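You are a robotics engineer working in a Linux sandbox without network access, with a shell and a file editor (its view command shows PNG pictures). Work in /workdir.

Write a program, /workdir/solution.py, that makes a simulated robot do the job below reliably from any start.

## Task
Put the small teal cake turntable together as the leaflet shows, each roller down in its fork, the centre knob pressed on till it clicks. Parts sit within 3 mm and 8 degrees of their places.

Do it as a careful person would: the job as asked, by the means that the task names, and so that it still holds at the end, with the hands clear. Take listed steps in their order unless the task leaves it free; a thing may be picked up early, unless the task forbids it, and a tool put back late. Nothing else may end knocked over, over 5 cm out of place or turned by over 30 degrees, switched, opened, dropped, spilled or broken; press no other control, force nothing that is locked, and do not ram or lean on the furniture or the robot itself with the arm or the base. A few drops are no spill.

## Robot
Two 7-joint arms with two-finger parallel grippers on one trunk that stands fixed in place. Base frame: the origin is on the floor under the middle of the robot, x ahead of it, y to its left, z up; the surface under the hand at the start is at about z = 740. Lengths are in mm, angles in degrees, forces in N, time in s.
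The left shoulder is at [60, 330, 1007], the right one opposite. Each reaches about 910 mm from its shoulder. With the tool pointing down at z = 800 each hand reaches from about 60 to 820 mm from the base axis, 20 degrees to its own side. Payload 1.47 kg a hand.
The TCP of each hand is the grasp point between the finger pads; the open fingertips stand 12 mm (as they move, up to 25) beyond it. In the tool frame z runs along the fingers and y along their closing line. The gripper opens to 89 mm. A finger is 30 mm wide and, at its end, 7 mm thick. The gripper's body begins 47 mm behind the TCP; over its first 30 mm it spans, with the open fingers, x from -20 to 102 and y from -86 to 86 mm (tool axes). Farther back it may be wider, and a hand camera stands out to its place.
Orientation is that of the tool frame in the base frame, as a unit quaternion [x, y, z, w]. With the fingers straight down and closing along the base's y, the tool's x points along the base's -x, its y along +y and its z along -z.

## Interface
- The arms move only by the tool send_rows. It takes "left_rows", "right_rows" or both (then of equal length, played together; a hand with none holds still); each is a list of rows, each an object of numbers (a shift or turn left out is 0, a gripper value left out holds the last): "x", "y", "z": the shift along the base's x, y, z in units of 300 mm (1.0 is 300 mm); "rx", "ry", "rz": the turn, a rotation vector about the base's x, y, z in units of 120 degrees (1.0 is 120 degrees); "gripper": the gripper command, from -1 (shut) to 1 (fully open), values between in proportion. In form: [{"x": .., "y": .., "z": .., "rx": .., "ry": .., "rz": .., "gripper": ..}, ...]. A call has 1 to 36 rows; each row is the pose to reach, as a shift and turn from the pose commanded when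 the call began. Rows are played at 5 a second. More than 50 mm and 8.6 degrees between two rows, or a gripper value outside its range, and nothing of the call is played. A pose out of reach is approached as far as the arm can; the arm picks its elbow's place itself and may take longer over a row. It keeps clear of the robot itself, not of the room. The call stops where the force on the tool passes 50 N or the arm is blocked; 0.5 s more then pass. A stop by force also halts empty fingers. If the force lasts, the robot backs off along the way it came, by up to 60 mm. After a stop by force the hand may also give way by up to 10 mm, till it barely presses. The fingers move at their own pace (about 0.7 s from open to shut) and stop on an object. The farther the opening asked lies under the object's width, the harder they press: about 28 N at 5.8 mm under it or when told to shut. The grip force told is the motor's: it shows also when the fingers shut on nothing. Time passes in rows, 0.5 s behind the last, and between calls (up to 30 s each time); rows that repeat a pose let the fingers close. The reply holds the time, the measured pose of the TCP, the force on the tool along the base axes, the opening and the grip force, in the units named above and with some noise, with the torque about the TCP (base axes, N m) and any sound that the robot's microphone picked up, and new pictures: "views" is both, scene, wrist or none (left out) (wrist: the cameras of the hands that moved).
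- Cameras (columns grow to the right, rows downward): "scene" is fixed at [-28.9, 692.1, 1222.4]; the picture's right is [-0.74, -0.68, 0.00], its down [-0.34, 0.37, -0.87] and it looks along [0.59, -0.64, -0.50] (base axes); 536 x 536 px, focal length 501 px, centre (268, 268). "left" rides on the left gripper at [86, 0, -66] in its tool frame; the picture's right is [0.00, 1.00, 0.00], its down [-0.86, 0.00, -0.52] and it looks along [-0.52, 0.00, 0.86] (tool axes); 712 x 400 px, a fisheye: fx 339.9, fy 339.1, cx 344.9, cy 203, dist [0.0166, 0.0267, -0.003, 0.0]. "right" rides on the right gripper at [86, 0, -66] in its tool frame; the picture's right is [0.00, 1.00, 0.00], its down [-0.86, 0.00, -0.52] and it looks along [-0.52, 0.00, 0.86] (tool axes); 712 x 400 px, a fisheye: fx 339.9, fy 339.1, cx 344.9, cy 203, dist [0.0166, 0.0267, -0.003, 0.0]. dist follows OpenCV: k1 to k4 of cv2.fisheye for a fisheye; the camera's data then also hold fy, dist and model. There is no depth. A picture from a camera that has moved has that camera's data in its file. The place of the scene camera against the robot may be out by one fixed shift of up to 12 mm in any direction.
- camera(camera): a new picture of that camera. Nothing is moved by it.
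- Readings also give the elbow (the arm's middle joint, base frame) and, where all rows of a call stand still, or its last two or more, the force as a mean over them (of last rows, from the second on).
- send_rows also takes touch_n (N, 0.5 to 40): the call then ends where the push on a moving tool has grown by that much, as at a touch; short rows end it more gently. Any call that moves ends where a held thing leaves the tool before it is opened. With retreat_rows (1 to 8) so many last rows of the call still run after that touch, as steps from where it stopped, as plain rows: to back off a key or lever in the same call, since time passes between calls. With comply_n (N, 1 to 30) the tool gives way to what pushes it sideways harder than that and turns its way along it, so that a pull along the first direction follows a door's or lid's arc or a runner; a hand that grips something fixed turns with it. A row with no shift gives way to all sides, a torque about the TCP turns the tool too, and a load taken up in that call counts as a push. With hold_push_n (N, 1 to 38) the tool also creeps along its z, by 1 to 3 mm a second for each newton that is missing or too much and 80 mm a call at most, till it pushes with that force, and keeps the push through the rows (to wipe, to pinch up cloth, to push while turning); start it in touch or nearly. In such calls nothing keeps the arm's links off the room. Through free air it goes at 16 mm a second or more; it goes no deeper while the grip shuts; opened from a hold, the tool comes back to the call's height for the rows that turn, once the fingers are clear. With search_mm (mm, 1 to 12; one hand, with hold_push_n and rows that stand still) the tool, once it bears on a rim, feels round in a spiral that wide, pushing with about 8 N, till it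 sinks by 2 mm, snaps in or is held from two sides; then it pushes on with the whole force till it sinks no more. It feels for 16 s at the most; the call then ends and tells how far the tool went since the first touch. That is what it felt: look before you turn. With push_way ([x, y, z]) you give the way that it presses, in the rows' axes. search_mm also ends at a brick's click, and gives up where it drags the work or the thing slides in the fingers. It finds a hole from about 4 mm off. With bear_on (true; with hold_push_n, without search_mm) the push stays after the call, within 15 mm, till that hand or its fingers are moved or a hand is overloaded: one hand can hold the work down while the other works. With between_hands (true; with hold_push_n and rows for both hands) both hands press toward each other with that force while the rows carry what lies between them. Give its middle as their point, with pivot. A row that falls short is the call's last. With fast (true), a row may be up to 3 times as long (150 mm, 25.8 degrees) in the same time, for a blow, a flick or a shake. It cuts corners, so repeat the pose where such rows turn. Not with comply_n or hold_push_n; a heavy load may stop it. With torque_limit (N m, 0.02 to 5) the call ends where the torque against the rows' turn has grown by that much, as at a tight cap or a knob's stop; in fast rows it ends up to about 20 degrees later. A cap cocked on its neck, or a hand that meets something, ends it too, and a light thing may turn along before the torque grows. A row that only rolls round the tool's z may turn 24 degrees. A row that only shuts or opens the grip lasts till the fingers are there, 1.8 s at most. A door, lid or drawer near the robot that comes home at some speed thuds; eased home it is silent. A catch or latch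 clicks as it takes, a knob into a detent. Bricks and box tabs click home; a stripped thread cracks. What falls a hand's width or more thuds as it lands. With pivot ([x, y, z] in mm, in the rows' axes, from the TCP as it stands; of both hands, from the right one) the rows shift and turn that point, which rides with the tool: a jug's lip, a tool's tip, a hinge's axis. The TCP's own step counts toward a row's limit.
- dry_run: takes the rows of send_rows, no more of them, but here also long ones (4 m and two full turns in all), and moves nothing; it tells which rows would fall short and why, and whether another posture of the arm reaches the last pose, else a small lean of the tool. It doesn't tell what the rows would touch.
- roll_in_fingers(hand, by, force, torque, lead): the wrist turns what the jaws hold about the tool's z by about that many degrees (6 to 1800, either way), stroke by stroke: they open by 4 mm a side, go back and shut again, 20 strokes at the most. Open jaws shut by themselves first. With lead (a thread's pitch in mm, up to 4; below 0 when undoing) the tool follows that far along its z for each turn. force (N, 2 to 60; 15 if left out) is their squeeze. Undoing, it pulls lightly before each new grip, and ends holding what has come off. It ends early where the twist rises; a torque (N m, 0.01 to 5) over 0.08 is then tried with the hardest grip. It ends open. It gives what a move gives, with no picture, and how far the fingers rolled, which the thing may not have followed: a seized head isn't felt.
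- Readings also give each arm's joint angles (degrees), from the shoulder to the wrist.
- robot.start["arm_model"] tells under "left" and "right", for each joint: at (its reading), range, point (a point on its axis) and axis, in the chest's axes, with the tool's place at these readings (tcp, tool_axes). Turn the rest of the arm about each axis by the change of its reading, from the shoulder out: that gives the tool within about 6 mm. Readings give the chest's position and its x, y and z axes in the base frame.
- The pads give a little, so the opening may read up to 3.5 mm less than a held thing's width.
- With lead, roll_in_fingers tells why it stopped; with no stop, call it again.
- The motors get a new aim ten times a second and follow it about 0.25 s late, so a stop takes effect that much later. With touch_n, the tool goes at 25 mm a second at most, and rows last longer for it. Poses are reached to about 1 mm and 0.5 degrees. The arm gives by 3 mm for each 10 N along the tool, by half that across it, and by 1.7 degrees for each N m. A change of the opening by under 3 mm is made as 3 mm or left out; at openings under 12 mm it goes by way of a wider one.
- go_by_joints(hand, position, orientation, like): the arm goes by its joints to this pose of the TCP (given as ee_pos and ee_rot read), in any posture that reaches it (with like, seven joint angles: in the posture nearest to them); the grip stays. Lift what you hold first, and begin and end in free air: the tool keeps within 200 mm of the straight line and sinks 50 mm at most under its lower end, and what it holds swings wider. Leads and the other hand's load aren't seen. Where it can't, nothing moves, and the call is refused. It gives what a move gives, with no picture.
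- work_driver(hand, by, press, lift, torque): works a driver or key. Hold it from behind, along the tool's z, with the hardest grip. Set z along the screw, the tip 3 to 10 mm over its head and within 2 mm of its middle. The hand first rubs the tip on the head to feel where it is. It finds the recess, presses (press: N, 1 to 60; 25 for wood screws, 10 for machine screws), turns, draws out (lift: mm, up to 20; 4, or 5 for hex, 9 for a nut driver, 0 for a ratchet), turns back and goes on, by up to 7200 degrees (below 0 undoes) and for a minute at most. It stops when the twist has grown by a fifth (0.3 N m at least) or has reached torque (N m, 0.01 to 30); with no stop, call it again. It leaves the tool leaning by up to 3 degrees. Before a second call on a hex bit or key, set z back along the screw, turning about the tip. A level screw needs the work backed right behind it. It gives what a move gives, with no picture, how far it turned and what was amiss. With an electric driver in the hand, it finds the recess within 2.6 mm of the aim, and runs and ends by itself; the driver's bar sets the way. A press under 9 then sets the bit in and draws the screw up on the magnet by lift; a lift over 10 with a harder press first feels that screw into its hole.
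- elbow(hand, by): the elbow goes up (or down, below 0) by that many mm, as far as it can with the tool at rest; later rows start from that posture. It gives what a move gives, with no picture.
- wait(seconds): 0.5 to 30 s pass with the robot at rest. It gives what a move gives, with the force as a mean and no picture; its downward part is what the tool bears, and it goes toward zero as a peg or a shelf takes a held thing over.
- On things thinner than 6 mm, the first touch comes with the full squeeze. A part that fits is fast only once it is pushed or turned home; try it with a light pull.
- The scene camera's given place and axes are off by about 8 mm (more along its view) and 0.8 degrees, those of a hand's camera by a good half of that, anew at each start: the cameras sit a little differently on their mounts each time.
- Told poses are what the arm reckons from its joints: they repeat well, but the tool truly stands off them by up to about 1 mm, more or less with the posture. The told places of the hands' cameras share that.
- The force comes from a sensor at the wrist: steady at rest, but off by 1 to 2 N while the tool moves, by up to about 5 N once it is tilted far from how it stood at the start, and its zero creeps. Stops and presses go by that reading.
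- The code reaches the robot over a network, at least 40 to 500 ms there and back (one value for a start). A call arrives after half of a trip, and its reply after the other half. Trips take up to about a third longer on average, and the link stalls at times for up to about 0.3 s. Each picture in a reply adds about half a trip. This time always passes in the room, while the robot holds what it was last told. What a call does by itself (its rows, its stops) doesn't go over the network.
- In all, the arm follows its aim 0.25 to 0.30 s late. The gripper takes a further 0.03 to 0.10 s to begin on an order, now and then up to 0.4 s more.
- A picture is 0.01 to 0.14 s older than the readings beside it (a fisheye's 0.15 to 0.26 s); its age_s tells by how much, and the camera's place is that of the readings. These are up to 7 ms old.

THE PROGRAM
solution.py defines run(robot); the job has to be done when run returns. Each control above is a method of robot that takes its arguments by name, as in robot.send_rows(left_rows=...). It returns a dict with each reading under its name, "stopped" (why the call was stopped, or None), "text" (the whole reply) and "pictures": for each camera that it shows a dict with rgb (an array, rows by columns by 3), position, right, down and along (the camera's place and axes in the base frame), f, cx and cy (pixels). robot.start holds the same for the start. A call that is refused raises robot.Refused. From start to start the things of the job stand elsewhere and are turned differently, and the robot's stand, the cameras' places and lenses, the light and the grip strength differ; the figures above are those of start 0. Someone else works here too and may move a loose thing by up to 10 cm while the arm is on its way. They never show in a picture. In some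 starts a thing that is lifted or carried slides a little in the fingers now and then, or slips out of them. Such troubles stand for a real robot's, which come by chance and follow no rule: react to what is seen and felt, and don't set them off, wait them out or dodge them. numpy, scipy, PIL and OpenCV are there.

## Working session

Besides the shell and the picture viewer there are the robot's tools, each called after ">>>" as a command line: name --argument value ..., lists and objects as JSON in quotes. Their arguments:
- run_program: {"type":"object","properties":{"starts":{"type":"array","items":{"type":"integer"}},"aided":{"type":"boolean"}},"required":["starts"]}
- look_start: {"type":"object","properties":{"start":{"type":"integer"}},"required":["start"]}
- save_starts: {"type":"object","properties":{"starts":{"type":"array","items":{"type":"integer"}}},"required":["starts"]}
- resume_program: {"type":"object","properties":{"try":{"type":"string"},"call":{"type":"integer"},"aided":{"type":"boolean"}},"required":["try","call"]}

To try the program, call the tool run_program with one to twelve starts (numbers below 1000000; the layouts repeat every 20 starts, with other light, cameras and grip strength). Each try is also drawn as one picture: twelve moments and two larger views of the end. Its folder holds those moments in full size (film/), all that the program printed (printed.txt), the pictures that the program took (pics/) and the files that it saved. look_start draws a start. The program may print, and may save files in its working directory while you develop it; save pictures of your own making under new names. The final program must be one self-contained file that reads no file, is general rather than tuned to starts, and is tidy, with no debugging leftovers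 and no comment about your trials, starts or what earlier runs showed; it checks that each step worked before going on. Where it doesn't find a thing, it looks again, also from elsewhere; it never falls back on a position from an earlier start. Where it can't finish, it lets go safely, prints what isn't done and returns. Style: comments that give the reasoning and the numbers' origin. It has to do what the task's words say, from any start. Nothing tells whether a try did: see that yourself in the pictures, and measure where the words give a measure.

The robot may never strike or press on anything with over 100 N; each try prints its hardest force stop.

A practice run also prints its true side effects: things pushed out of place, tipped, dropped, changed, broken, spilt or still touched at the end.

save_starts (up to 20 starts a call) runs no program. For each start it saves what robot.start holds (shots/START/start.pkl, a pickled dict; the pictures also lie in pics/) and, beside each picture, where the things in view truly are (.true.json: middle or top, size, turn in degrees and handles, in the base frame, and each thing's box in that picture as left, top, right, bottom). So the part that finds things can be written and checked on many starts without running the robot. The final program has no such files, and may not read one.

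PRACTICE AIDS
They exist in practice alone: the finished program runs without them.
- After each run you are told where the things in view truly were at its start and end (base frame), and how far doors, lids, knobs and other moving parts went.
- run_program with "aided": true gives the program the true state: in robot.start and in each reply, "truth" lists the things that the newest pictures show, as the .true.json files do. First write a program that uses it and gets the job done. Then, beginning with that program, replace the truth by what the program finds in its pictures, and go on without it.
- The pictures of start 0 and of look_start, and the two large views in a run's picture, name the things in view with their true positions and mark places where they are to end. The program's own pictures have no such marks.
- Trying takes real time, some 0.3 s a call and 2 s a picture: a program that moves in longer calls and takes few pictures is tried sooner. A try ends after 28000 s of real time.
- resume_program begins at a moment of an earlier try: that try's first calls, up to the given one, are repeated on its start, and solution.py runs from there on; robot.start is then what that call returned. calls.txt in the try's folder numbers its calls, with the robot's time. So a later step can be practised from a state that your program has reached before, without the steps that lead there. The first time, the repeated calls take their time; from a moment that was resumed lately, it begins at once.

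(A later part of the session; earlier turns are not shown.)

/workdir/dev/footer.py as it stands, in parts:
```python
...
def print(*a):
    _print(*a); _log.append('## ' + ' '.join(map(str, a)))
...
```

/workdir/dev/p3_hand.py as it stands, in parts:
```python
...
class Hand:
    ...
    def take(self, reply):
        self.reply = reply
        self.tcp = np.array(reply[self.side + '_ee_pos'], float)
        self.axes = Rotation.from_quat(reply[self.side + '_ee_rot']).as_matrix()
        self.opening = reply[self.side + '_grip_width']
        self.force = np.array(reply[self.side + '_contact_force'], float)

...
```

View /workdir/dev/a.png

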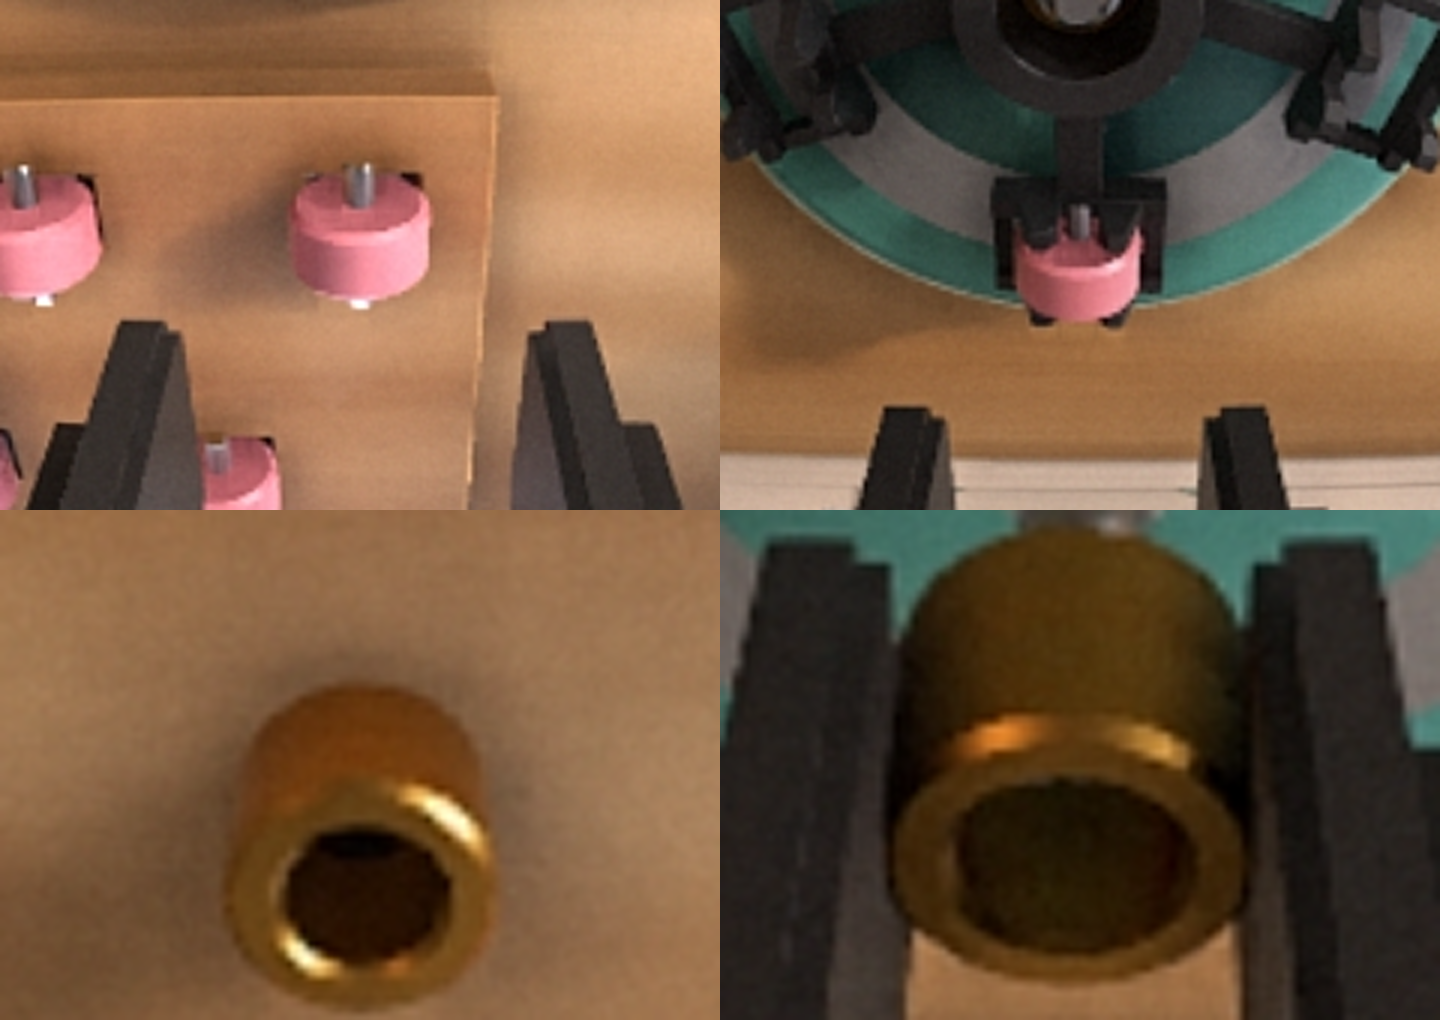

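```bash
cd /workdir/dev && mkdir -p old && cp p1_head.py p2_vision.py p3_hand.py p4_job.py footer.py tv.py old/ && cat > p1_head.py <<'EOF'
"""Assemble the small cake turntable in the order of its leaflet.

1 foot (stays where it stands), 2 bush onto the spindle, 3 roller cage over the bush,
4 five rollers into the forks, 5 platter onto the spindle, 6 knob pressed on till it clicks.

The fits leave 1.5 to 2.5 mm of lead-in, less than the error of the hand camera's given
mount, so that camera is first calibrated on the foot's track. Every part is then located by
fitting its outline to the pictures: before it is gripped, in the fingers, and once in place.
The work goes in rounds. Each begins with a look at the turntable and does what is missing
there, so a part that was moved, has slipped or did not go home is simply taken up again.

Lengths are in mm, angles in degrees, forces in N.
"""
import itertools
import math

import cv2
import numpy as np
from scipy import ndimage
from scipy.spatial.transform import Rotation

# The sizes of the parts, here and in their shapes below, were measured in calibrated pictures.
TABLE_Z = 740.0          # from the task; the calibration refines it
TRACK_H = 20.3           # the foot's grey track above the table
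SPINDLE_H = 41.7         # the spindle's tip above the track
FORK_R = 52.0            # a roller's centre from the spindle
HOLE_AT = 31.0           # the platter's two finger holes from its middle
HOLDER_H = 12.0          # the rollers' block; their centres lie 7 mm above it
LEAFLET_SLOPE = 0.505    # the leaflet leans back by this much for each mm of height

X, Y, Z = np.eye(3)


def turn(axes, degrees):
    return Rotation.from_euler(axes, degrees, degrees=True).as_matrix()


def wrap(angle, period=360.0):
    return (angle + period / 2) % period - period / 2


def bearing(vector):
    return math.degrees(math.atan2(vector[1], vector[0]))


def apart(a, b):
    """Distance between two places, seen from above."""
    return math.hypot(a[0] - b[0], a[1] - b[1])


def angle_between(a, b):
    """Of two unit vectors."""
    return math.degrees(math.acos(np.clip(a @ b, -1, 1)))


def box(xs, ys, zs):
    return np.array(list(itertools.product(xs, ys, zs)), float)


def circle(radius, z=0.0, count=48):
    angles = np.arange(count) * 2 * np.pi / count
    return np.column_stack([radius * np.cos(angles), radius * np.sin(angles), np.full(count, z)])


def tip_reach(opening):
    """How far the fingertips stand beyond the TCP: they swing on 55 mm links, 12 mm when open."""
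    return math.sqrt(55.0 ** 2 - (opening / 2 - 8.9) ** 2) - 30.0


class Pose:
    """A place with three axes. A part's z is the axis of its bore or axle."""

    def __init__(self, place, axes=np.eye(3)):
        self.place, self.axes = np.array(place, float), axes
        self.axis = axes[:, 2]

    def __call__(self, points):
        return points @ self.axes.T + self.place

    def __matmul__(self, inner):
        return Pose(self(inner.place), self.axes @ inner.axes)

    def __add__(self, shift):
        return Pose(self.place + shift, self.axes)

    def inverse(self):
        return Pose(-self.place @ self.axes, self.axes.T)

    def turned(self, own_axis, degrees):
        return Pose(self.place, self.axes @ turn(own_axis, degrees))

    def at_height(self, z):
        return Pose((*self.place[:2], z), self.axes)

    @property
    def tilt(self):
        return angle_between(self.axis, Z)

    @property
    def yaw(self):
        return bearing(self.axes[:, 1]) - 90
EOF
cat > p2_vision.py <<'EOF'


# ---------------------------------------------------------------------------------- pictures

class View:
    """A hand camera's picture, with the geometry to go between pixels and the room."""

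    def __init__(self, picture, hand):
        self.hand = hand
        self.rgb = picture['rgb'].astype(np.float32)
        u, _, vt = np.linalg.svd(np.column_stack([picture[k] for k in ('right', 'down', 'along')]))
        self.axes, self.place = u @ vt, np.array(picture['position'], float)
        self.focal = np.array([picture['f'], picture['fy']])
        self.centre = np.array([picture['cx'], picture['cy']])
        self.dist = picture['dist']
        self.colours = {}
        self.free = self._mask_fingers(hand)

    def project(self, points, mount=None):
        """Pixels of points. mount is the camera's shift and turn from its given place."""
        mount = self.hand.mount if mount is None else mount
        q = ((points - self.place) @ self.axes - mount[:3]) @ turn('xyz', mount[3:])
        off_axis = np.hypot(q[..., 0], q[..., 1]) + 1e-9
        angle = np.arctan2(off_axis, q[..., 2])
        bent = angle * np.polyval([*self.dist[::-1], 1.0], angle ** 2)
        return q[..., :2] * (bent / off_axis)[..., None] * self.focal + self.centre

    def _mask_fingers(self, hand):
        """Where the picture shows the room: not the fingers and their links, not the lens' rim."""
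        free = (self.rgb.max(axis=2) > 0).astype(np.uint8)
        free = cv2.erode(cv2.morphologyEx(free, cv2.MORPH_CLOSE, np.ones((15, 15))), np.ones((7, 7)))
        inner, tip = hand.opening / 2, tip_reach(hand.opening)
        for side in (-1, 1):
            pad = box((-16, 16), (side * (inner - 0.5), side * (inner + 9)), (tip - 45, tip + 1))
            link = box((-17, 19), (side * inner, side * (inner + 28)), (tip - 60, tip - 36))
            for piece in (pad, link):
                pixels = self.project(hand.pose(piece)).round().astype(np.int32)
                cv2.fillConvexPoly(free, cv2.convexHull(pixels), 0)
        return cv2.erode(free, np.ones((5, 5)), borderValue=0).astype(np.float32)

    def colour(self, name):
        """How teal, pink, golden, dark or black each pixel is. Ratios, so the light drops out."""
        if name not in self.colours:
            r, g, b = cv2.split(cv2.GaussianBlur(self.rgb, (0, 0), 0.7) + 6)
            self.colours[name] = {
                'teal': lambda: (g - r) / (g + r),
                'pink': lambda: 2 * (r + b - 2 * g) / (r + b + 2 * g),
                'gold': lambda: (r - b) / (r + b),
                'dark': lambda: -0.3 * np.log(r + g + b),
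                # Dark and colourless: a shadow is dark too, but keeps the colour of its ground.
                'black': lambda: self.colour('dark') - 1.5 * np.hypot(r - g, r - b) / (r + g + b + 30),
            }[name]()
        return self.colours[name]

    def shows(self, points):
        return sample(self.free, self.project(points)) > 0.99

    def read(self, colour, points):
        return sample(self.colour(colour), self.project(points))

    def eye(self):
        return self.place + self.axes @ self.hand.mount[:3]


def sample(image, pixels):
    """The image between its pixels; 0 outside it."""
    return ndimage.map_coordinates(image, [pixels[..., 1], pixels[..., 0]], order=1)


# ------------------------------------------------------------------------------------ shapes

class Rings:
    """Flat circles, each (centre, radius, colour, side, half).

    side is 1 where the colour lies inside the circle, else -1. half is 1 or -1 where only the
    half near to or far from the camera shows as an edge, else 0.
    """

    def __init__(self, circles):
        self.circles = circles

    def outline(self, view, pose):
        """Points of the part, the picture's direction out of the colour there, and the colour."""
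        edges = []
        for centre, radius, colour, side, half in self.circles:
            points = circle(radius, count=int(24 + radius)) + centre
            pixels = view.project(pose(points))
            along = np.roll(pixels, -1, axis=0) - np.roll(pixels, 1, axis=0)
            normals = along[:, ::-1] * (1, -1) / np.linalg.norm(along, axis=1)[:, None]
            outward = np.sign(np.sum(normals * (pixels - pixels.mean(axis=0))))
            keep = half * (points - centre) @ (pose.inverse()(view.place) - centre) >= 0
            edges.append((points[keep], normals[keep] * outward * side, colour))
        return edges


class Solid:
    """A part of one colour made of convex pieces. Its outline below 'floor' may be hidden."""

    def __init__(self, colour, pieces, floor=-np.inf):
        self.colour, self.pieces, self.floor = colour, pieces, floor

    def outline(self, view, pose):
        covered = np.zeros(view.free.shape, np.uint8)
        points, normals = [], []
        for piece in self.pieces:
            pixels = view.project(pose(piece))
            order = cv2.convexHull(pixels.astype(np.float32), returnPoints=False)[:, 0]
            cv2.fillConvexPoly(covered, (pixels[order] * 16).round().astype(np.int32), 1, shift=4)
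            loop = np.append(order, order[0])
            sides = np.diff(pixels[loop], axis=0)
            lengths = np.linalg.norm(sides, axis=1) + 1e-9
            ends = np.append(0, np.cumsum(lengths))
            at = np.arange(1.0, ends[-1], 2.5)          # a point every 2.5 pixels
            side = np.searchsorted(ends, at) - 1
            points.append(np.column_stack([np.interp(at, ends, c) for c in piece[loop].T]))
            normals.append(sides[side][:, ::-1] * (1, -1) / lengths[side][:, None])
        points, normals = np.vstack(points), np.vstack(normals)
        pixels = view.project(pose(points))
        keep = points @ pose.axes[2] > self.floor
        for beyond in (2.0, 3.5):                       # only edges against the background
            keep &= sample(covered, pixels + beyond * normals) == 0
        return [(points[keep], normals[keep], self.colour)]


def turned_piece(*profile):
    return np.vstack([circle(radius, z) for radius, z in profile])


def cage_pieces():
    """The hub and five arms; each fork is two cheeks, two side bars and four posts."""
    arm = [box((17, 42), (-3.8, 3.8), (0, 5))]
    for side in (-1, 1):
        cheek = (FORK_R + side * 7, FORK_R + side * 10.8)
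        arm.append(box(cheek, (-15, 15), (0, 7.2)))
        arm.append(box((44, 60), (side * 12, side * 15), (0, 4.5)))
        post = ((3, 7), (11, 7), (7.8, 16.8), (5, 16.8), (3, 12))
        arm += [np.array([[r, way * t, z] for r in cheek for t, z in post]) for way in (-1, 1)]
    pieces = [piece @ turn('z', 72 * k).T for k in range(5) for piece in arm]
    return [piece - 9 * Z for piece in [turned_piece((18, 0), (18, 17.4)), *pieces]]


# The foot's origin is the middle of its track, the platter's the middle of its top, and that of
# the others their centre. The platter has two raised teal rings; through its finger holes the
# dark shows between the near top edge and the far bottom edge of its 8 mm plate.
FOOT = Rings([((0, 0, 0), 44.0, 'teal', 1, 0), ((0, 0, 0), 60.0, 'teal', -1, 0)])
PLATTER = Rings([((0, 0, 0.8), radius, 'teal', side, 0)
                 for radius, side in ((58.4, -1), (63.7, 1), (78.4, -1), (83.7, 1))]
                + [((0, at, z), 14.0, 'dark', 1, half)
                   for at in (-HOLE_AT, HOLE_AT) for z, half in ((0, 1), (-8, -1))])
BUSH = Solid('gold', [turned_piece((11, -9.5), (11, 7.8), (9.3, 9.5))])
KNOB = Solid('teal', [turned_piece((11, -7.5), (11, 5.5), (9, 7.5))])
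CAGE = Solid('black', cage_pieces())
ROLLER = Solid('pink', [turned_piece((10, -6), (11, -5), (11, 5), (10, 6))],
               floor=-6.0)                              # the rest may be in a pocket or a fork


# ----------------------------------------------------------------------------------- fitting

EDGE_STEP = 0.05        # least change of a colour over two pixels that counts as an edge
EDGE_NOISE = 1.5        # pixels; more than one edge's scatter, as neighbours share their errors
MOUNT_SPREAD = (5, 5, 5, 0.5, 0.5, 0.5)      # the error of a hand camera's given place and axes
SEEN = 0.45             # share of its outline that a part shows even beside and behind others


def find_edges(view, shape, pose, window, mount=None):
    """Look across the expected outline, window pixels either way, for the colour's steepest drop.

    Gives the part's points, the normals, the edges' pixels, and how many points were in sight.
    """
    steps = np.arange(-window - 1, window + 1.01, 0.25)
    middles = steps[4:-4]
    found, in_sight = [], 0
    for points, normals, colour in shape.outline(view, pose):
        pixels = view.project(pose(points), mount)
        across = pixels[:, None] + normals[:, None] * steps[:, None]
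        free = sample(view.free, across).min(axis=1, initial=1) > 0.99
        profile = sample(view.colour(colour), across)
        drop = profile[:, :-8] - profile[:, 8:]
        peak, at = drop.max(axis=1), drop.argmax(axis=1)
        weight = np.clip(drop - 0.6 * peak[:, None], 0, None) * (abs(middles - middles[at, None]) < 2.1)
        offset = weight @ middles / (weight.sum(axis=1) + 1e-9)
        good = free & (peak > EDGE_STEP) & (at > 0) & (at < len(middles) - 1)
        found.append((points[good], normals[good], (pixels + normals * offset[:, None])[good]))
        in_sight += free.sum()
    return *(np.vstack(column) for column in zip(*found)), in_sight


def fit(views, shape, pose, sideways, height, tilt=0, spin=0, windows=(8, 6, 4, 3), calibrate=False):
    """Move a shape onto its edges in the views; with calibrate, the camera's mount too.

    sideways, height, tilt and spin tell how far the pose may be off (0: it is known). Gives the
    pose and the share of the outline within 1.2 pixels of an edge, in the worst of the views.
    """
    hand = views[0].hand
    # The unknowns: the pose's shift and turn, the mount, and the pixels by which blur swells it.
    first = np.array([*np.zeros(6), *hand.mount, 0.0])
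    spread = np.array([sideways, sideways, height, tilt, tilt, spin,
                       *np.multiply(MOUNT_SPREAD, calibrate), 0.3])
    free, now = np.flatnonzero(spread), first.copy()

    def pose_at(state):
        return (pose + state[:3]).turned('xyz', state[3:6])

    def misses(state):
        moved = pose_at(state)
        return [np.sum((view.project(moved(points), state[6:12]) - pixels) * normals, axis=1) + state[12]
                for view, (points, normals, pixels, _) in zip(views, edges)]

    for window in windows:
        edges = [find_edges(view, shape, pose_at(now), window, now[6:12]) for view in views]
        miss = np.concatenate(misses(now))
        slopes = np.column_stack([(np.concatenate(misses(now + 0.01 * np.eye(13)[i])) - miss) / 0.01
                                  for i in free])
        prior, step = spread[free] ** -2, np.zeros(len(free))
        for scale in np.geomspace(window, window / 4, 8):      # stray edges count ever less
            weight = 1 / (1 + ((miss + slopes @ step) / scale) ** 2) / EDGE_NOISE ** 2
            step = -np.linalg.solve(slopes.T * weight @ slopes + np.diag(prior),
                                    slopes.T * weight @ miss + prior * (now - first)[free])
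        now[free] += step
    share = min(np.sum(abs(miss) < 1.2) / max(in_sight, 20)
                for miss, (*_, in_sight) in zip(misses(now), edges))
    if calibrate:
        hand.mount = now[6:12]
    return pose_at(now), share


def best_of(fits):
    return max(fits, key=lambda result: result[1])


# ------------------------------------------------------------------------------------- parts

MAP_STEP = 1.5          # mm per pixel of the pictures redrawn as seen from above


class Part:
    """A kind of part. Unless a kind says otherwise it is small, round and stands upright.

    colour, contrast   what it stands out by, and about half of what a true one gives
    radius, below, above   its extent from its origin
    width, gap         what the fingers close on, and how far above its underside their tips stay
    seat               its origin above the track when it is in place
    rim                stopped higher than this above its seat, it has not found its way in
    """

    tilt = 0                    # of its axis when it is in place
    spins = range(0, 360, 6)    # the turns about its axis that leave it the same
    pattern_turns = (0,)
    pattern_heights = (0,)      # above its place on the table; a plain spot is found at any

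    def pattern(self, radius, angle):
        """Where, seen from above, the part has its colour and where it has not."""
        return radius < 7, (radius > 20) & (radius < 26)

    def starts(self, views, pose):
        """Poses to fit from, each with how far its tilt may be off: upright, then lying."""
        return [(Pose(pose.place), 0.3)] + [(Pose(pose.place, turn('ZY', (yaw, 90))), 12)
                                            for yaw in range(0, 180, 30)]

    def depth(self, pose, up=Z):
        """How far the part reaches down from its origin."""
        along = abs(pose.axis @ up)
        return self.below * along + self.radius * math.sqrt(max(0.0, 1 - along ** 2))

    def askew(self, pose):
        """How far its axis is from the way it has to stand."""
        return abs(pose.tilt - self.tilt)

    def candidates(self, view, z):
        """Rough poses, the clearest first, of what looks like this part with its origin at z."""
        along = view.axes[:, 2]
        middle = view.place + along * (z - view.place[2]) / along[2]
        steps = np.arange(-200, 201) * MAP_STEP
        plane = middle + steps[:, None, None] * Y + steps[:, None] * X
        pixels = view.project(plane).astype(np.float32)
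        seen = cv2.remap(view.free, pixels, None, cv2.INTER_NEAREST)
        colour = cv2.remap(view.colour(self.colour), pixels, None, cv2.INTER_LINEAR)
        # Less of the colour than the table has is no contrast, or a gap in the cage would be gold.
        colour = np.maximum(colour, np.median(colour[seen > 0])) * seen

        def mean_under(mask):
            kernel = mask.astype(np.float32) / mask.sum()
            total, cover = (cv2.filter2D(image, -1, kernel, borderType=cv2.BORDER_CONSTANT)
                            for image in (colour, seen))
            return np.where(cover > 0.55, total / np.maximum(cover, 0.55), np.nan)

        span = int(max(self.radius + 8, 27) / MAP_STEP)
        y, x = np.mgrid[-span:span + 1, -span:span + 1] * MAP_STEP
        scores = []
        for yaw in self.pattern_turns:
            inside, outside = self.pattern(np.hypot(x, y), np.degrees(np.arctan2(y, x)) - yaw)
            scores.append(np.nan_to_num(mean_under(inside) - mean_under(outside)))
        best, turns = np.max(scores, axis=0), np.take(self.pattern_turns, np.argmax(scores, axis=0))
        peaks = np.argwhere((best > self.contrast) & (best == ndimage.maximum_filter(best, span)))
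        peaks = sorted(map(tuple, peaks), key=lambda peak: -best[peak])[:12]
        return [Pose(plane[peak]).turned('z', turns[peak]) for peak in peaks]

    def fit(self, views, pose, sideways, height, tilt=0):
        return fit(views, self.shape, pose, sideways, height, tilt, 10 if self.radius > 50 else 0)

    def match(self, views, pose):
        """The best fit of this part near a rough place, however it lies."""
        return best_of(self.fit(views, start, 5, 5, tilt) for start, tilt in self.starts(views, pose))

    def sight(self, views, table, possible):
        """Poses of this part, the surest first, where the rays of two views meet at a possible place."""
        found, tried = [], []
        for height in self.pattern_heights:
            rays = [(view, pose) for view in views
                    for pose in self.candidates(view, table + self.below + height)]
            for (view, pose), (other, other_pose) in itertools.combinations(rays, 2):
                if view is other or apart(pose.place, other_pose.place) > 60:
                    continue
                place, miss = crossing(view.eye(), pose.place, other.eye(), other_pose.place)
                if miss < 6 and possible(place) and all(np.linalg.norm(place - p) > 12 for p in tried):
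                    tried.append(place)
                    pose, share = self.match([view, other], Pose(place, pose.axes))
                    if share > SEEN and all(apart(pose.place, p.place) > 12 for p, _ in found):
                        found.append((pose, share))
            if found:
                break
        return [pose for pose, _ in sorted(found, key=lambda result: -result[1])]


def crossing(start, through, other_start, other_through):
    """Where two rays pass nearest to each other, and by how much they miss."""
    ways = np.column_stack([through - start, other_start - other_through])
    lengths = np.linalg.lstsq(ways, other_start - start, rcond=None)[0]
    one, other = start + lengths[0] * ways[:, 0], other_start - lengths[1] * ways[:, 1]
    return (one + other) / 2, np.linalg.norm(one - other)


class Foot(Part):
    name, shape, colour, contrast = 'foot', FOOT, 'teal', 0.12
    radius, below, above, seat = 80.0, TRACK_H, 0.0, 0.0

    def pattern(self, radius, angle):
        return (abs(radius - 33) < 7) | (abs(radius - 69) < 5), abs(radius - 52) < 5

    def starts(self, views, pose):
        return [(pose, 0)]


class Bush(Part):
    name, shape, colour, contrast = 'bush', BUSH, 'gold', 0.08
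    radius, below, above, width, gap, seat, rim = 11.0, 9.5, 9.5, 22.0, 3.0, 9.5, 36.0


class Cage(Part):
    name, shape, colour, contrast = 'cage', CAGE, 'black', 0.2
    radius, below, above, width, gap, seat, rim = 65.0, 9.0, 9.0, 36.0, 7.0, 9.0, 17.0
    pattern_turns, pattern_heights = range(0, 72, 6), (0, 25)

    def pattern(self, radius, angle):
        angle = np.radians(wrap(angle, 72))
        out, across = radius * np.cos(angle), abs(radius * np.sin(angle))
        inside = (radius < 17) | ((out < 63) & (across < np.where(out < 41, 3.5, 14)))
        return inside, (radius > 24) & (radius < 70) & (across > np.where(out < 37, 9, 20))

    def starts(self, views, pose):
        return [(pose, 0.3), (pose, 10)]


class Roller(Part):
    name, shape, colour, contrast = 'roller', ROLLER, 'pink', 0.1
    radius, below, above, width, gap, seat, rim = 11.0, 6.0, 6.0, 22.0, 5.5, 11.0, 6.0
    tilt = 90

    def starts(self, views, pose):
        """On its tread, or tipped over onto the end of its axle, which then stands at 43 degrees."""
        return [(Pose(pose.place, turn('ZY', (yaw, tilt))), 12)
                for tilt, turns in ((90, 180), (43, 360)) for yaw in range(0, turns, 45)]


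class Platter(Part):
    name, shape, colour, contrast = 'platter', PLATTER, 'teal', 0.08
    radius, below, above, width, gap, seat, rim = 95.0, 18.0, 1.0, 34.0, 13.5, 30.7, 16.0
    pattern_heights = (0, 14, 28, 42)

    def pattern(self, radius, angle):
        from_ring = np.minimum(abs(radius - 61), abs(radius - 81))
        return from_ring < 2, (from_ring > 5) & (from_ring < 10)

    def starts(self, views, pose):
        """The rings don't tell where the finger holes are, so go round and look for the dark."""
        ring = Pose(pose.place)(circle(HOLE_AT, -4, 180))
        dark = sum(view.read('dark', ring) * view.shows(ring) for view in views)
        seen = sum(view.shows(ring) for view in views)
        dark = (dark[:90] + dark[90:]) / np.maximum(seen[:90] + seen[90:], 1)
        holes = 2 * np.argmax(ndimage.gaussian_filter1d(np.where(dark, dark, dark.min()), 6, mode='wrap'))
        return [(Pose(pose.place).turned('z', holes - 90), 5)]


class Knob(Part):
    name, shape, colour, contrast = 'knob', KNOB, 'teal', 0.15
    radius, below, above, width, gap, seat, rim = 11.0, 7.5, 7.5, 22.0, 3.0, 39.5, 7.0


THE_FOOT, THE_BUSH, THE_CAGE, A_ROLLER, THE_PLATTER, THE_KNOB = (
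    kind() for kind in (Foot, Bush, Cage, Roller, Platter, Knob))


def find_leaflet(views, foot):
    """The left end of the leaflet's lower edge, with y along that edge; None if it isn't seen.

    The edge is the longest straight line behind the foot with wood before it and paper behind.
    """
    xs, ys = np.arange(70, 320, 2.0), np.arange(-150, 400, 3.0)
    best, corner = 0.0, None
    for yaw in np.arange(-9, 9.1, 1.5):
        frame = Pose(foot.place - TRACK_H * Z).turned('z', yaw)
        before, behind = (frame(box(xs + side, ys, (0,))) for side in (-2.5, 2.5))
        votes = 0
        for view in views:
            # Wood is about 0.2 more golden than paper; half of that decides.
            paler = np.clip(view.read('gold', before) - view.read('gold', behind), 0, 0.2)
            votes = votes + (paler - 0.1) * view.shows(before) * view.shows(behind)
        runs = np.cumsum(votes.reshape(len(xs), len(ys)), axis=1)
        if runs.max() > best:
            best, (i, j) = runs.max(), np.unravel_index(runs.argmax(), runs.shape)
            corner = frame @ Pose((xs[i], ys[j] + 1.5, 0))
    return corner if best > 3 else None
EOF
cat > tv.py <<'EOF'
import pickle, types, time, json, glob
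exec(open('/workdir/dev/p1_head.py').read()+open('/workdir/dev/p2_vision.py').read())
np.set_printoptions(precision=2,suppress=True,linewidth=170)
class H:
    def __init__(s,mount=None): s.mount=np.zeros(6) if mount is None else np.array(mount,float)
    def view(s,p):
        s.pose=Pose(p['tcp'],Rotation.from_quat(p['quat']).as_matrix()); s.opening=p['w']; return View(p,s)
def load(run, idx=None):
    V=pickle.load(open(f'/workdir/runs/{run}/views.pkl','rb')); h=H(V[-1]['mount'])
    return [h.view(V[i]) for i in (range(len(V)) if idx is None else idx)]
def show(p): return f'[{p.place[0]:.1f} {p.place[1]:.1f} {p.place[2]:.1f} tilt {p.tilt:.0f} to {bearing(p.axis):.0f} yaw {p.yaw:.0f}]'
def truth(s):
    T={}
    for c in ['scene','left','right']:
        for t in json.load(open(f'/workdir/shots/{s}/pics/000_{c}.true.json'))['things']: T[(t['name'],tuple(t['centre']))]=t
    return list(T.values())
def overlay(v,shape,pose,k=3,pad=15,size=None,window=3,marks=True):
    im=cv2.resize(255*(v.rgb/255)**0.7,None,fx=k,fy=k,interpolation=cv2.INTER_CUBIC); im=np.clip(im,0,255).astype(np.uint8)
    fr=cv2.resize(v.free,None,fx=k,fy=k)<.5; im[fr]=im[fr]*0.7+np.array([0,0,60])
    allp=[]
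    for pts,n,c in shape.outline(v,pose):
        uv=v.project(pose(pts)); allp.append(uv)
        if marks:
            for u in uv: cv2.circle(im,tuple(((u+.5)*k-.5).round().astype(int)),1,(255,0,0),-1)
    pts,n,px,_=find_edges(v,shape,pose,window)
    if marks:
        for u in px: cv2.circle(im,tuple(((u+.5)*k-.5).round().astype(int)),1,(0,255,0),-1)
    allp=np.vstack(allp); c=(allp.min(0)+allp.max(0))/2*k
    if size is None: size=((allp.max(0)-allp.min(0)+2*pad)*k).astype(int)
    return cv2.getRectSubPix(im,(int(size[0]),int(size[1])),tuple(float(round(x)) for x in c))
def tile(ims,n):
    h=max(i.shape[0] for i in ims); w=max(i.shape[1] for i in ims)
    ims=[np.pad(i,((0,h-i.shape[0]),(0,w-i.shape[1]),(0,0))) for i in ims]; ims+=[ims[0]*0]*(-len(ims)%n)
    return np.vstack([np.hstack(ims[i:i+n]) for i in range(0,len(ims),n)])
def save(name, im): cv2.imwrite(name, np.clip(im, 0, 255).astype(np.uint8)[:, :, ::-1])
EOF
cat > t8.py <<'EOF'
from tv import *
import sys
names={'bronze bush':THE_BUSH,'roller cage':THE_CAGE,'turntable roller':A_ROLLER,'small platter':THE_PLATTER,'centre knob':THE_KNOB}
for s in map(int,sys.argv[1:]):
    views=load(f"{'018' if s<10 else '019'}_start{s}"); T=truth(s); h=views[0].hand
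    L=[t for t in T if t['name']=='turntable leaflet'][0]
    tc=np.array(L['centre'][:2])+(turn('z',L['yaw']+90)@(-72.5,210,0))[:2]
    t0=time.time()
    foot=THE_FOOT.sight(views[:5],740,lambda p:abs(p[2]-760)<25)[0].at_height(760.3)
    l0=find_leaflet(views[:5],foot)
    foot,share=fit(views,FOOT,foot,10,1,windows=(16,10,5,3),calibrate=True)
    l1=find_leaflet(views,foot); t1=time.time()
    print(s,'foot z',foot.place[2].round(1),'leaflet',(l0.place[:2]-tc).round(0),(l1.place[:2]-tc).round(1),l1.yaw-L['yaw']-90,f'{t1-t0:.1f}s',end=' | ')
    def possible(p):
        x,y,z=l1.inverse()(p)
        return 0<z<75 and -320<x<110 and -540<y<300 and (y>0 or x<LEAFLET_SLOPE*z-5)
    for n,part in names.items():
        t0=time.time(); F=part.sight(views[:5],foot.place[2]-TRACK_H,possible)
        tr=np.array([t['centre'] for t in T if t['name']==n],float)+(0,0,9*(part is THE_PLATTER))
        e=[np.linalg.norm(tr-p.place,axis=1).min() for p in F]
        print(part.name,' '.join(f'{x:.0f}'+(f'/t{p.tilt:.0f}' if part.askew(p)>8 else '') for x,p in zip(e,F)),f'({time.time()-t0:.1f}s)',end='; ')
    print()
EOF
python3 t8.py $(seq 0 9) > /tmp/a.txt & python3 t8.py $(seq 10 19) > /tmp/b.txt; wait; cat /tmp/a.txt /tmp/b.txt
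```

```text
0 foot z 760.0 leaflet [ 5. -5.] [1.2 2.9] 0.0 2.1s | bush 1 309 133 (0.8s); cage 1 (1.6s); roller 0/t44 1/t50 2/t48 3/t46 3/t19 (0.8s); platter 1 (0.3s); knob 1 179/t76 (1.1s); 
1 foot z 761.0 leaflet [-6. -4.] [1.6 2.3] 0.0 2.0s | bush 4 210/t91 359 (0.8s); cage 2 (1.5s); roller 2 4/t46 4/t47 (0.7s); platter 1 (0.2s); knob 2 (0.5s); 
2 foot z 761.3 leaflet [-2. -2.] [0.5 2.5] 0.0 2.1s | bush 2 407/t89 (0.8s); cage 2 (1.5s); roller 5/t49 1/t46 6/t50 2/t25 (1.0s); platter 1 (0.2s); knob 2 258/t82 (0.6s); 
3 foot z 760.4 leaflet [-3. -5.] [2.9 2.2] 0.0 2.2s | bush 2 274 (0.5s); cage 3 (1.5s); roller 2/t44 2/t42 5/t46 2/t26 2/t45 (1.0s); platter 1 (0.3s); knob 2 135/t75 (0.9s); 
4 foot z 760.3 leaflet [13.  0.] [2.  1.3] 0.0 1.9s | bush 1 324/t70 (0.6s); cage 2 (1.4s); roller 1/t47 2/t40 3/t39 (0.9s); platter 1 (0.2s); knob 1 (0.8s); 
5 foot z 761.2 leaflet [ 2. -2.] [1.1 1.5] 0.0 2.0s | bush 432 163 (0.7s); cage 2 (1.5s); roller 5/t48 4/t45 2 2/t45 (0.8s); platter 1 (0.2s); knob 1 269/t61 (1.1s); 
6 foot z 760.5 leaflet [-3. -4.] [2.5 1. ] 0.0 2.1s | bush 3 340/t90 (0.7s); cage 1 (1.6s); roller 2 2/t49 3/t49 2/t31 2/t20 (1.0s); platter 1 (0.3s); knob 1 (0.7s); 
7 foot z 760.4 leaflet [ 0. -2.] [0.1 0.1] 0.5000000000000142 2.2s | bush 3 447/t65 (0.8s); cage 2 (1.6s); roller 3/t46 1/t45 1/t42 1/t37 2/t38 (0.8s); platter 1 (0.3s); knob 2 (1.2s); 
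8 foot z 761.1 leaflet [16. -5.] [ 1.6 -0.2] 0.0 2.1s | bush 2 324/t66 (0.8s); cage 2 (1.5s); roller 1/t49 2/t47 5/t33 6/t47 (0.9s); platter 1 (0.2s); knob 1 (0.9s); 
9 foot z 760.7 leaflet [-1. -2.] [2.4 3.3] -0.5 2.1s | bush 284 342/t71 (0.6s); cage 1 (1.3s); roller 2/t40 1 1 2/t52 2/t29 (1.0s); platter 1 (0.2s); knob 2 61/t105 191/t83 101/t78 (0.6s); 
10 foot z 760.9 leaflet [ 1. -0.] [0.6 0.6] 0.0 2.2s | bush 2 239/t101 (0.5s); cage 2 (1.6s); roller 5/t44 4/t50 3/t37 1/t48 (1.1s); platter 1 (0.3s); knob 2 (0.9s); 
11 foot z 760.8 leaflet [-1. -3.] [1.3 2.9] 0.0 2.2s | bush 4 154/t79 (0.7s); cage 2 (1.5s); roller 1/t50 3/t44 2/t45 1/t45 (0.9s); platter 1 (0.2s); knob 2 (1.1s); 
12 foot z 760.2 leaflet [-3.  7.] [3.3 2.2] -0.5 2.1s | bush 1 (1.0s); cage 1 (1.5s); roller 1/t46 2/t23 2/t49 2 17 (1.2s); platter 1 (0.2s); knob 1 (1.0s); 
13 foot z 759.7 leaflet [-2.  1.] [-0.6  1.3] 0.0 2.0s | bush 2 353/t96 (0.8s); cage 2 (1.4s); roller 1 1 3 1/t37 8/t43 (1.0s); platter 1 (0.2s); knob 2 307/t94 (1.2s); 
14 foot z 760.5 leaflet [5. 5.] [1.2 2.6] 0.0 2.1s | bush 3 (0.6s); cage 1 (1.5s); roller 3/t45 3/t42 2/t49 5/t45 (0.8s); platter 1 (0.2s); knob 2 (1.1s); 
15 foot z 760.4 leaflet [ 6. -7.] [0.9 3.5] 1.4210854715202004e-14 2.0s | bush 1 174/t80 (0.6s); cage 2 (1.5s); roller 3/t16 4/t49 7/t40 10/t22 7/t45 (0.9s); platter 1 (0.2s); knob 1 (0.7s); 
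16 foot z 758.6 leaflet [8. 3.] [0.5 2.7] 0.5000000000000142 2.2s | bush 2 305/t93 219/t88 250/t89 (0.7s); cage 4 (1.5s); roller 5/t48 2/t47 6/t36 5/t47 182/t46 (1.0s); platter 1 (0.2s); knob 1 252/t75 (0.9s); 
17 foot z 761.0 leaflet [-10.   1.] [ 0.9 -0.6] 0.0 2.3s | bush 4 538/t60 451/t72 (0.9s); cage 1 (1.6s); roller 4/t45 1/t45 6/t43 9/t42 8/t33 (1.6s); platter 1 (0.3s); knob 2 318/t95 167/t76 (0.9s); 
18 foot z 761.1 leaflet [-8. -1.] [-1.   1.8] 1.0 2.0s | bush 3 331/t96 230/t104 (0.6s); cage 0 (1.4s); roller 2/t46 1/t19 2/t44 4/t20 4/t46 (0.8s); platter 1 (0.2s); knob 3 58/t78 (0.7s); 
19 foot z 761.1 leaflet [ 4. -5.] [2.  1.1] 0.0 1.9s | bush 558/t75 (0.7s); cage 1 (1.3s); roller 2 3 3 3/t21 2 (0.7s); platter 2 (0.2s); knob 2 309/t68 (0.8s); 
```

```bash
cd /workdir; ls -la . dev dev/old; cat dev/build.sh; cat dev/p1_head.py
```

```text
.:
total 68
drwxr-xr-x  7 agent agent  4096 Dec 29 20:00 .
drwxr-xr-x 22 root  root   4096 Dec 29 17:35 ..
drwxr-xr-x  3 agent agent  4096 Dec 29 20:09 dev
drwxr-xr-x  2 agent agent  4096 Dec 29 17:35 pics
drwxr-xr-x 51 agent agent  4096 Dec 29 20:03 runs
drwxr-xr-x 42 agent agent  4096 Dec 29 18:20 shots
-rw-r--r--  1 agent agent 36173 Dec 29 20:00 solution.py
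drwxr-xr-x  3 agent agent  4096 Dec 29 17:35 start0

dev:
total 1392
drwxr-xr-x 3 agent agent    4096 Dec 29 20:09 .
drwxr-xr-x 7 agent agent    4096 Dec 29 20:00 ..
-rw-r--r-- 1 agent agent 1246925 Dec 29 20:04 a.png
-rw-r--r-- 1 agent agent    2298 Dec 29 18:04 base.py
-rwxr-xr-x 1 agent agent     293 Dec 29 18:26 build.sh
-rw-r--r-- 1 agent agent    1426 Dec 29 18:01 ex1.py
-rw-r--r-- 1 agent agent    1179 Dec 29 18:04 ex2.py
-rw-r--r-- 1 agent agent    2252 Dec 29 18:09 ex3.py
-rw-r--r-- 1 agent agent    1603 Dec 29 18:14 ex4.py
-rw-r--r-- 1 agent agent    1598 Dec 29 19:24 ex5.py
-rw-r--r-- 1 agent agent     378 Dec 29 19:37 ex6.py
-rw-r--r-- 1 agent agent     859 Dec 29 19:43 ex7.py
-rw-r--r-- 1 agent agent    3213 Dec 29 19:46 ex8.py
-rw-r--r-- 1 agent agent      74 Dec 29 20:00 ex9.py
-rw-r--r-- 1 agent agent    1517 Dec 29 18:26 footer.py
-rw-r--r-- 1 agent agent     196 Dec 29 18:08 heL0.pkl
-rw-r--r-- 1 agent agent     250 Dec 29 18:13 m1.py
-rw-r--r-- 1 agent agent    1931 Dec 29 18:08 m2.py
-rw-r--r-- 1 agent agent     516 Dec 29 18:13 m3.py
-rw-r--r-- 1 agent agent     752 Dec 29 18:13 m4.py
-rw-r--r-- 1 agent agent    1210 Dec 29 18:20 m5.py
-rw-r--r-- 1 agent agent     432 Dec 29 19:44 m6.py
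drwxr-xr-x 2 agent agent    4096 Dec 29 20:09 old
-rw-r--r-- 1 agent agent    3400 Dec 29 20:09 p1_head.py
-rw-r--r-- 1 agent agent   21110 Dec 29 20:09 p2_vision.py
-rw-r--r-- 1 agent agent    4057 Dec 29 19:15 p3_hand.py
-rw-r--r-- 1 agent agent   11897 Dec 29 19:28 p4_job.py
-rw-r--r-- 1 agent agent    1173 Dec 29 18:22 t1.py
-rw-r--r-- 1 agent agent    1829 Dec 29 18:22 t2.py
-rw-r--r-- 1 agent agent     645 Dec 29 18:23 t3.py
-rw-r--r-- 1 agent agent    1404 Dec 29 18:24 t4.py
-rw-r--r-- 1 agent agent     607 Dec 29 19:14 t5.py
-rw-r--r-- 1 agent agent     581 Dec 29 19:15 t6.py
-rw-r--r-- 1 agent agent     187 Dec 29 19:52 t7.py
-rw-r--r-- 1 agent agent    1398 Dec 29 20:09 t8.py
-rw-r--r-- 1 agent agent    2177 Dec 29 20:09 tv.py
-rw-r--r-- 1 agent agent    3727 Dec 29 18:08 vis.py

dev/old:
total 52
drwxr-xr-x 2 agent agent  4096 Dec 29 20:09 .
drwxr-xr-x 3 agent agent  4096 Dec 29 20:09 ..
-rw-r--r-- 1 agent agent  1517 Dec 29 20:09 footer.py
-rw-r--r-- 1 agent agent  2332 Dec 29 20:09 p1_head.py
-rw-r--r-- 1 agent agent 16296 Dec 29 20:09 p2_vision.py
-rw-r--r-- 1 agent agent  4057 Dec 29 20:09 p3_hand.py
-rw-r--r-- 1 agent agent 11897 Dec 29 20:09 p4_job.py
-rw-r--r-- 1 agent agent  1597 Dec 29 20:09 tv.py
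#!/bin/bash
cd /workdir/dev
if [ "$1" = final ]; then cat p1_head.py p2_vision.py p3_hand.py p4_job.py > ../solution.py; else cat p1_head.py p2_vision.py p3_hand.py p4_job.py footer.py $1 > ../solution.py; fi
python3 -m py_compile ../solution.py && wc -l ../solution.py; rm -rf ../__pycache__
"""Assemble the small cake turntable in the order of its leaflet.

1 foot (stays where it stands), 2 bush onto the spindle, 3 roller cage over the bush,
4 five rollers into the forks, 5 platter onto the spindle, 6 knob pressed on till it clicks.

The fits leave 1.5 to 2.5 mm of lead-in, less than the error of the hand camera's given
mount, so that camera is first calibrated on the foot's track. Every part is then located by
fitting its outline to the pictures: before it is gripped, in the fingers, and once in place.
The work goes in rounds. Each begins with a look at the turntable and does what is missing
there, so a part that was moved, has slipped or did not go home is simply taken up again.

Lengths are in mm, angles in degrees, forces in N.
"""
import itertools
import math

import cv2
import numpy as np
from scipy import ndimage
from scipy.spatial.transform import Rotation

# The sizes of the parts, here and in their shapes below, were measured in calibrated pictures.
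TABLE_Z = 740.0          # from the task; the calibration refines it
TRACK_H = 20.3           # the foot's grey track above the table
SPINDLE_H = 41.7         # the spindle's tip above the track
FORK_R = 52.0            # a roller's centre from the spindle
HOLE_AT = 31.0           # the platter's two finger holes from its middle
HOLDER_H = 12.0          # the rollers' block; their centres lie 7 mm above it
LEAFLET_SLOPE = 0.505    # the leaflet leans back by this much for each mm of height

X, Y, Z = np.eye(3)


def turn(axes, degrees):
    return Rotation.from_euler(axes, degrees, degrees=True).as_matrix()


def wrap(angle, period=360.0):
    return (angle + period / 2) % period - period / 2


def bearing(vector):
    return math.degrees(math.atan2(vector[1], vector[0]))


def apart(a, b):
    """Distance between two places, seen from above."""
    return math.hypot(a[0] - b[0], a[1] - b[1])


def angle_between(a, b):
    """Of two unit vectors."""
    return math.degrees(math.acos(np.clip(a @ b, -1, 1)))


def box(xs, ys, zs):
    return np.array(list(itertools.product(xs, ys, zs)), float)


def circle(radius, z=0.0, count=48):
    angles = np.arange(count) * 2 * np.pi / count
    return np.column_stack([radius * np.cos(angles), radius * np.sin(angles), np.full(count, z)])


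def tip_reach(opening):
    """How far the fingertips stand beyond the TCP: they swing on 55 mm links, 12 mm when open."""
    return math.sqrt(55.0 ** 2 - (opening / 2 - 8.9) ** 2) - 30.0


class Pose:
    """A place with three axes. A part's z is the axis of its bore or axle."""

    def __init__(self, place, axes=np.eye(3)):
        self.place, self.axes = np.array(place, float), axes
        self.axis = axes[:, 2]

    def __call__(self, points):
        return points @ self.axes.T + self.place

    def __matmul__(self, inner):
        return Pose(self(inner.place), self.axes @ inner.axes)

    def __add__(self, shift):
        return Pose(self.place + shift, self.axes)

    def inverse(self):
        return Pose(-self.place @ self.axes, self.axes.T)

    def turned(self, own_axis, degrees):
        return Pose(self.place, self.axes @ turn(own_axis, degrees))

    def at_height(self, z):
        return Pose((*self.place[:2], z), self.axes)

    @property
    def tilt(self):
        return angle_between(self.axis, Z)

    @property
    def yaw(self):
        return bearing(self.axes[:, 1]) - 90
```

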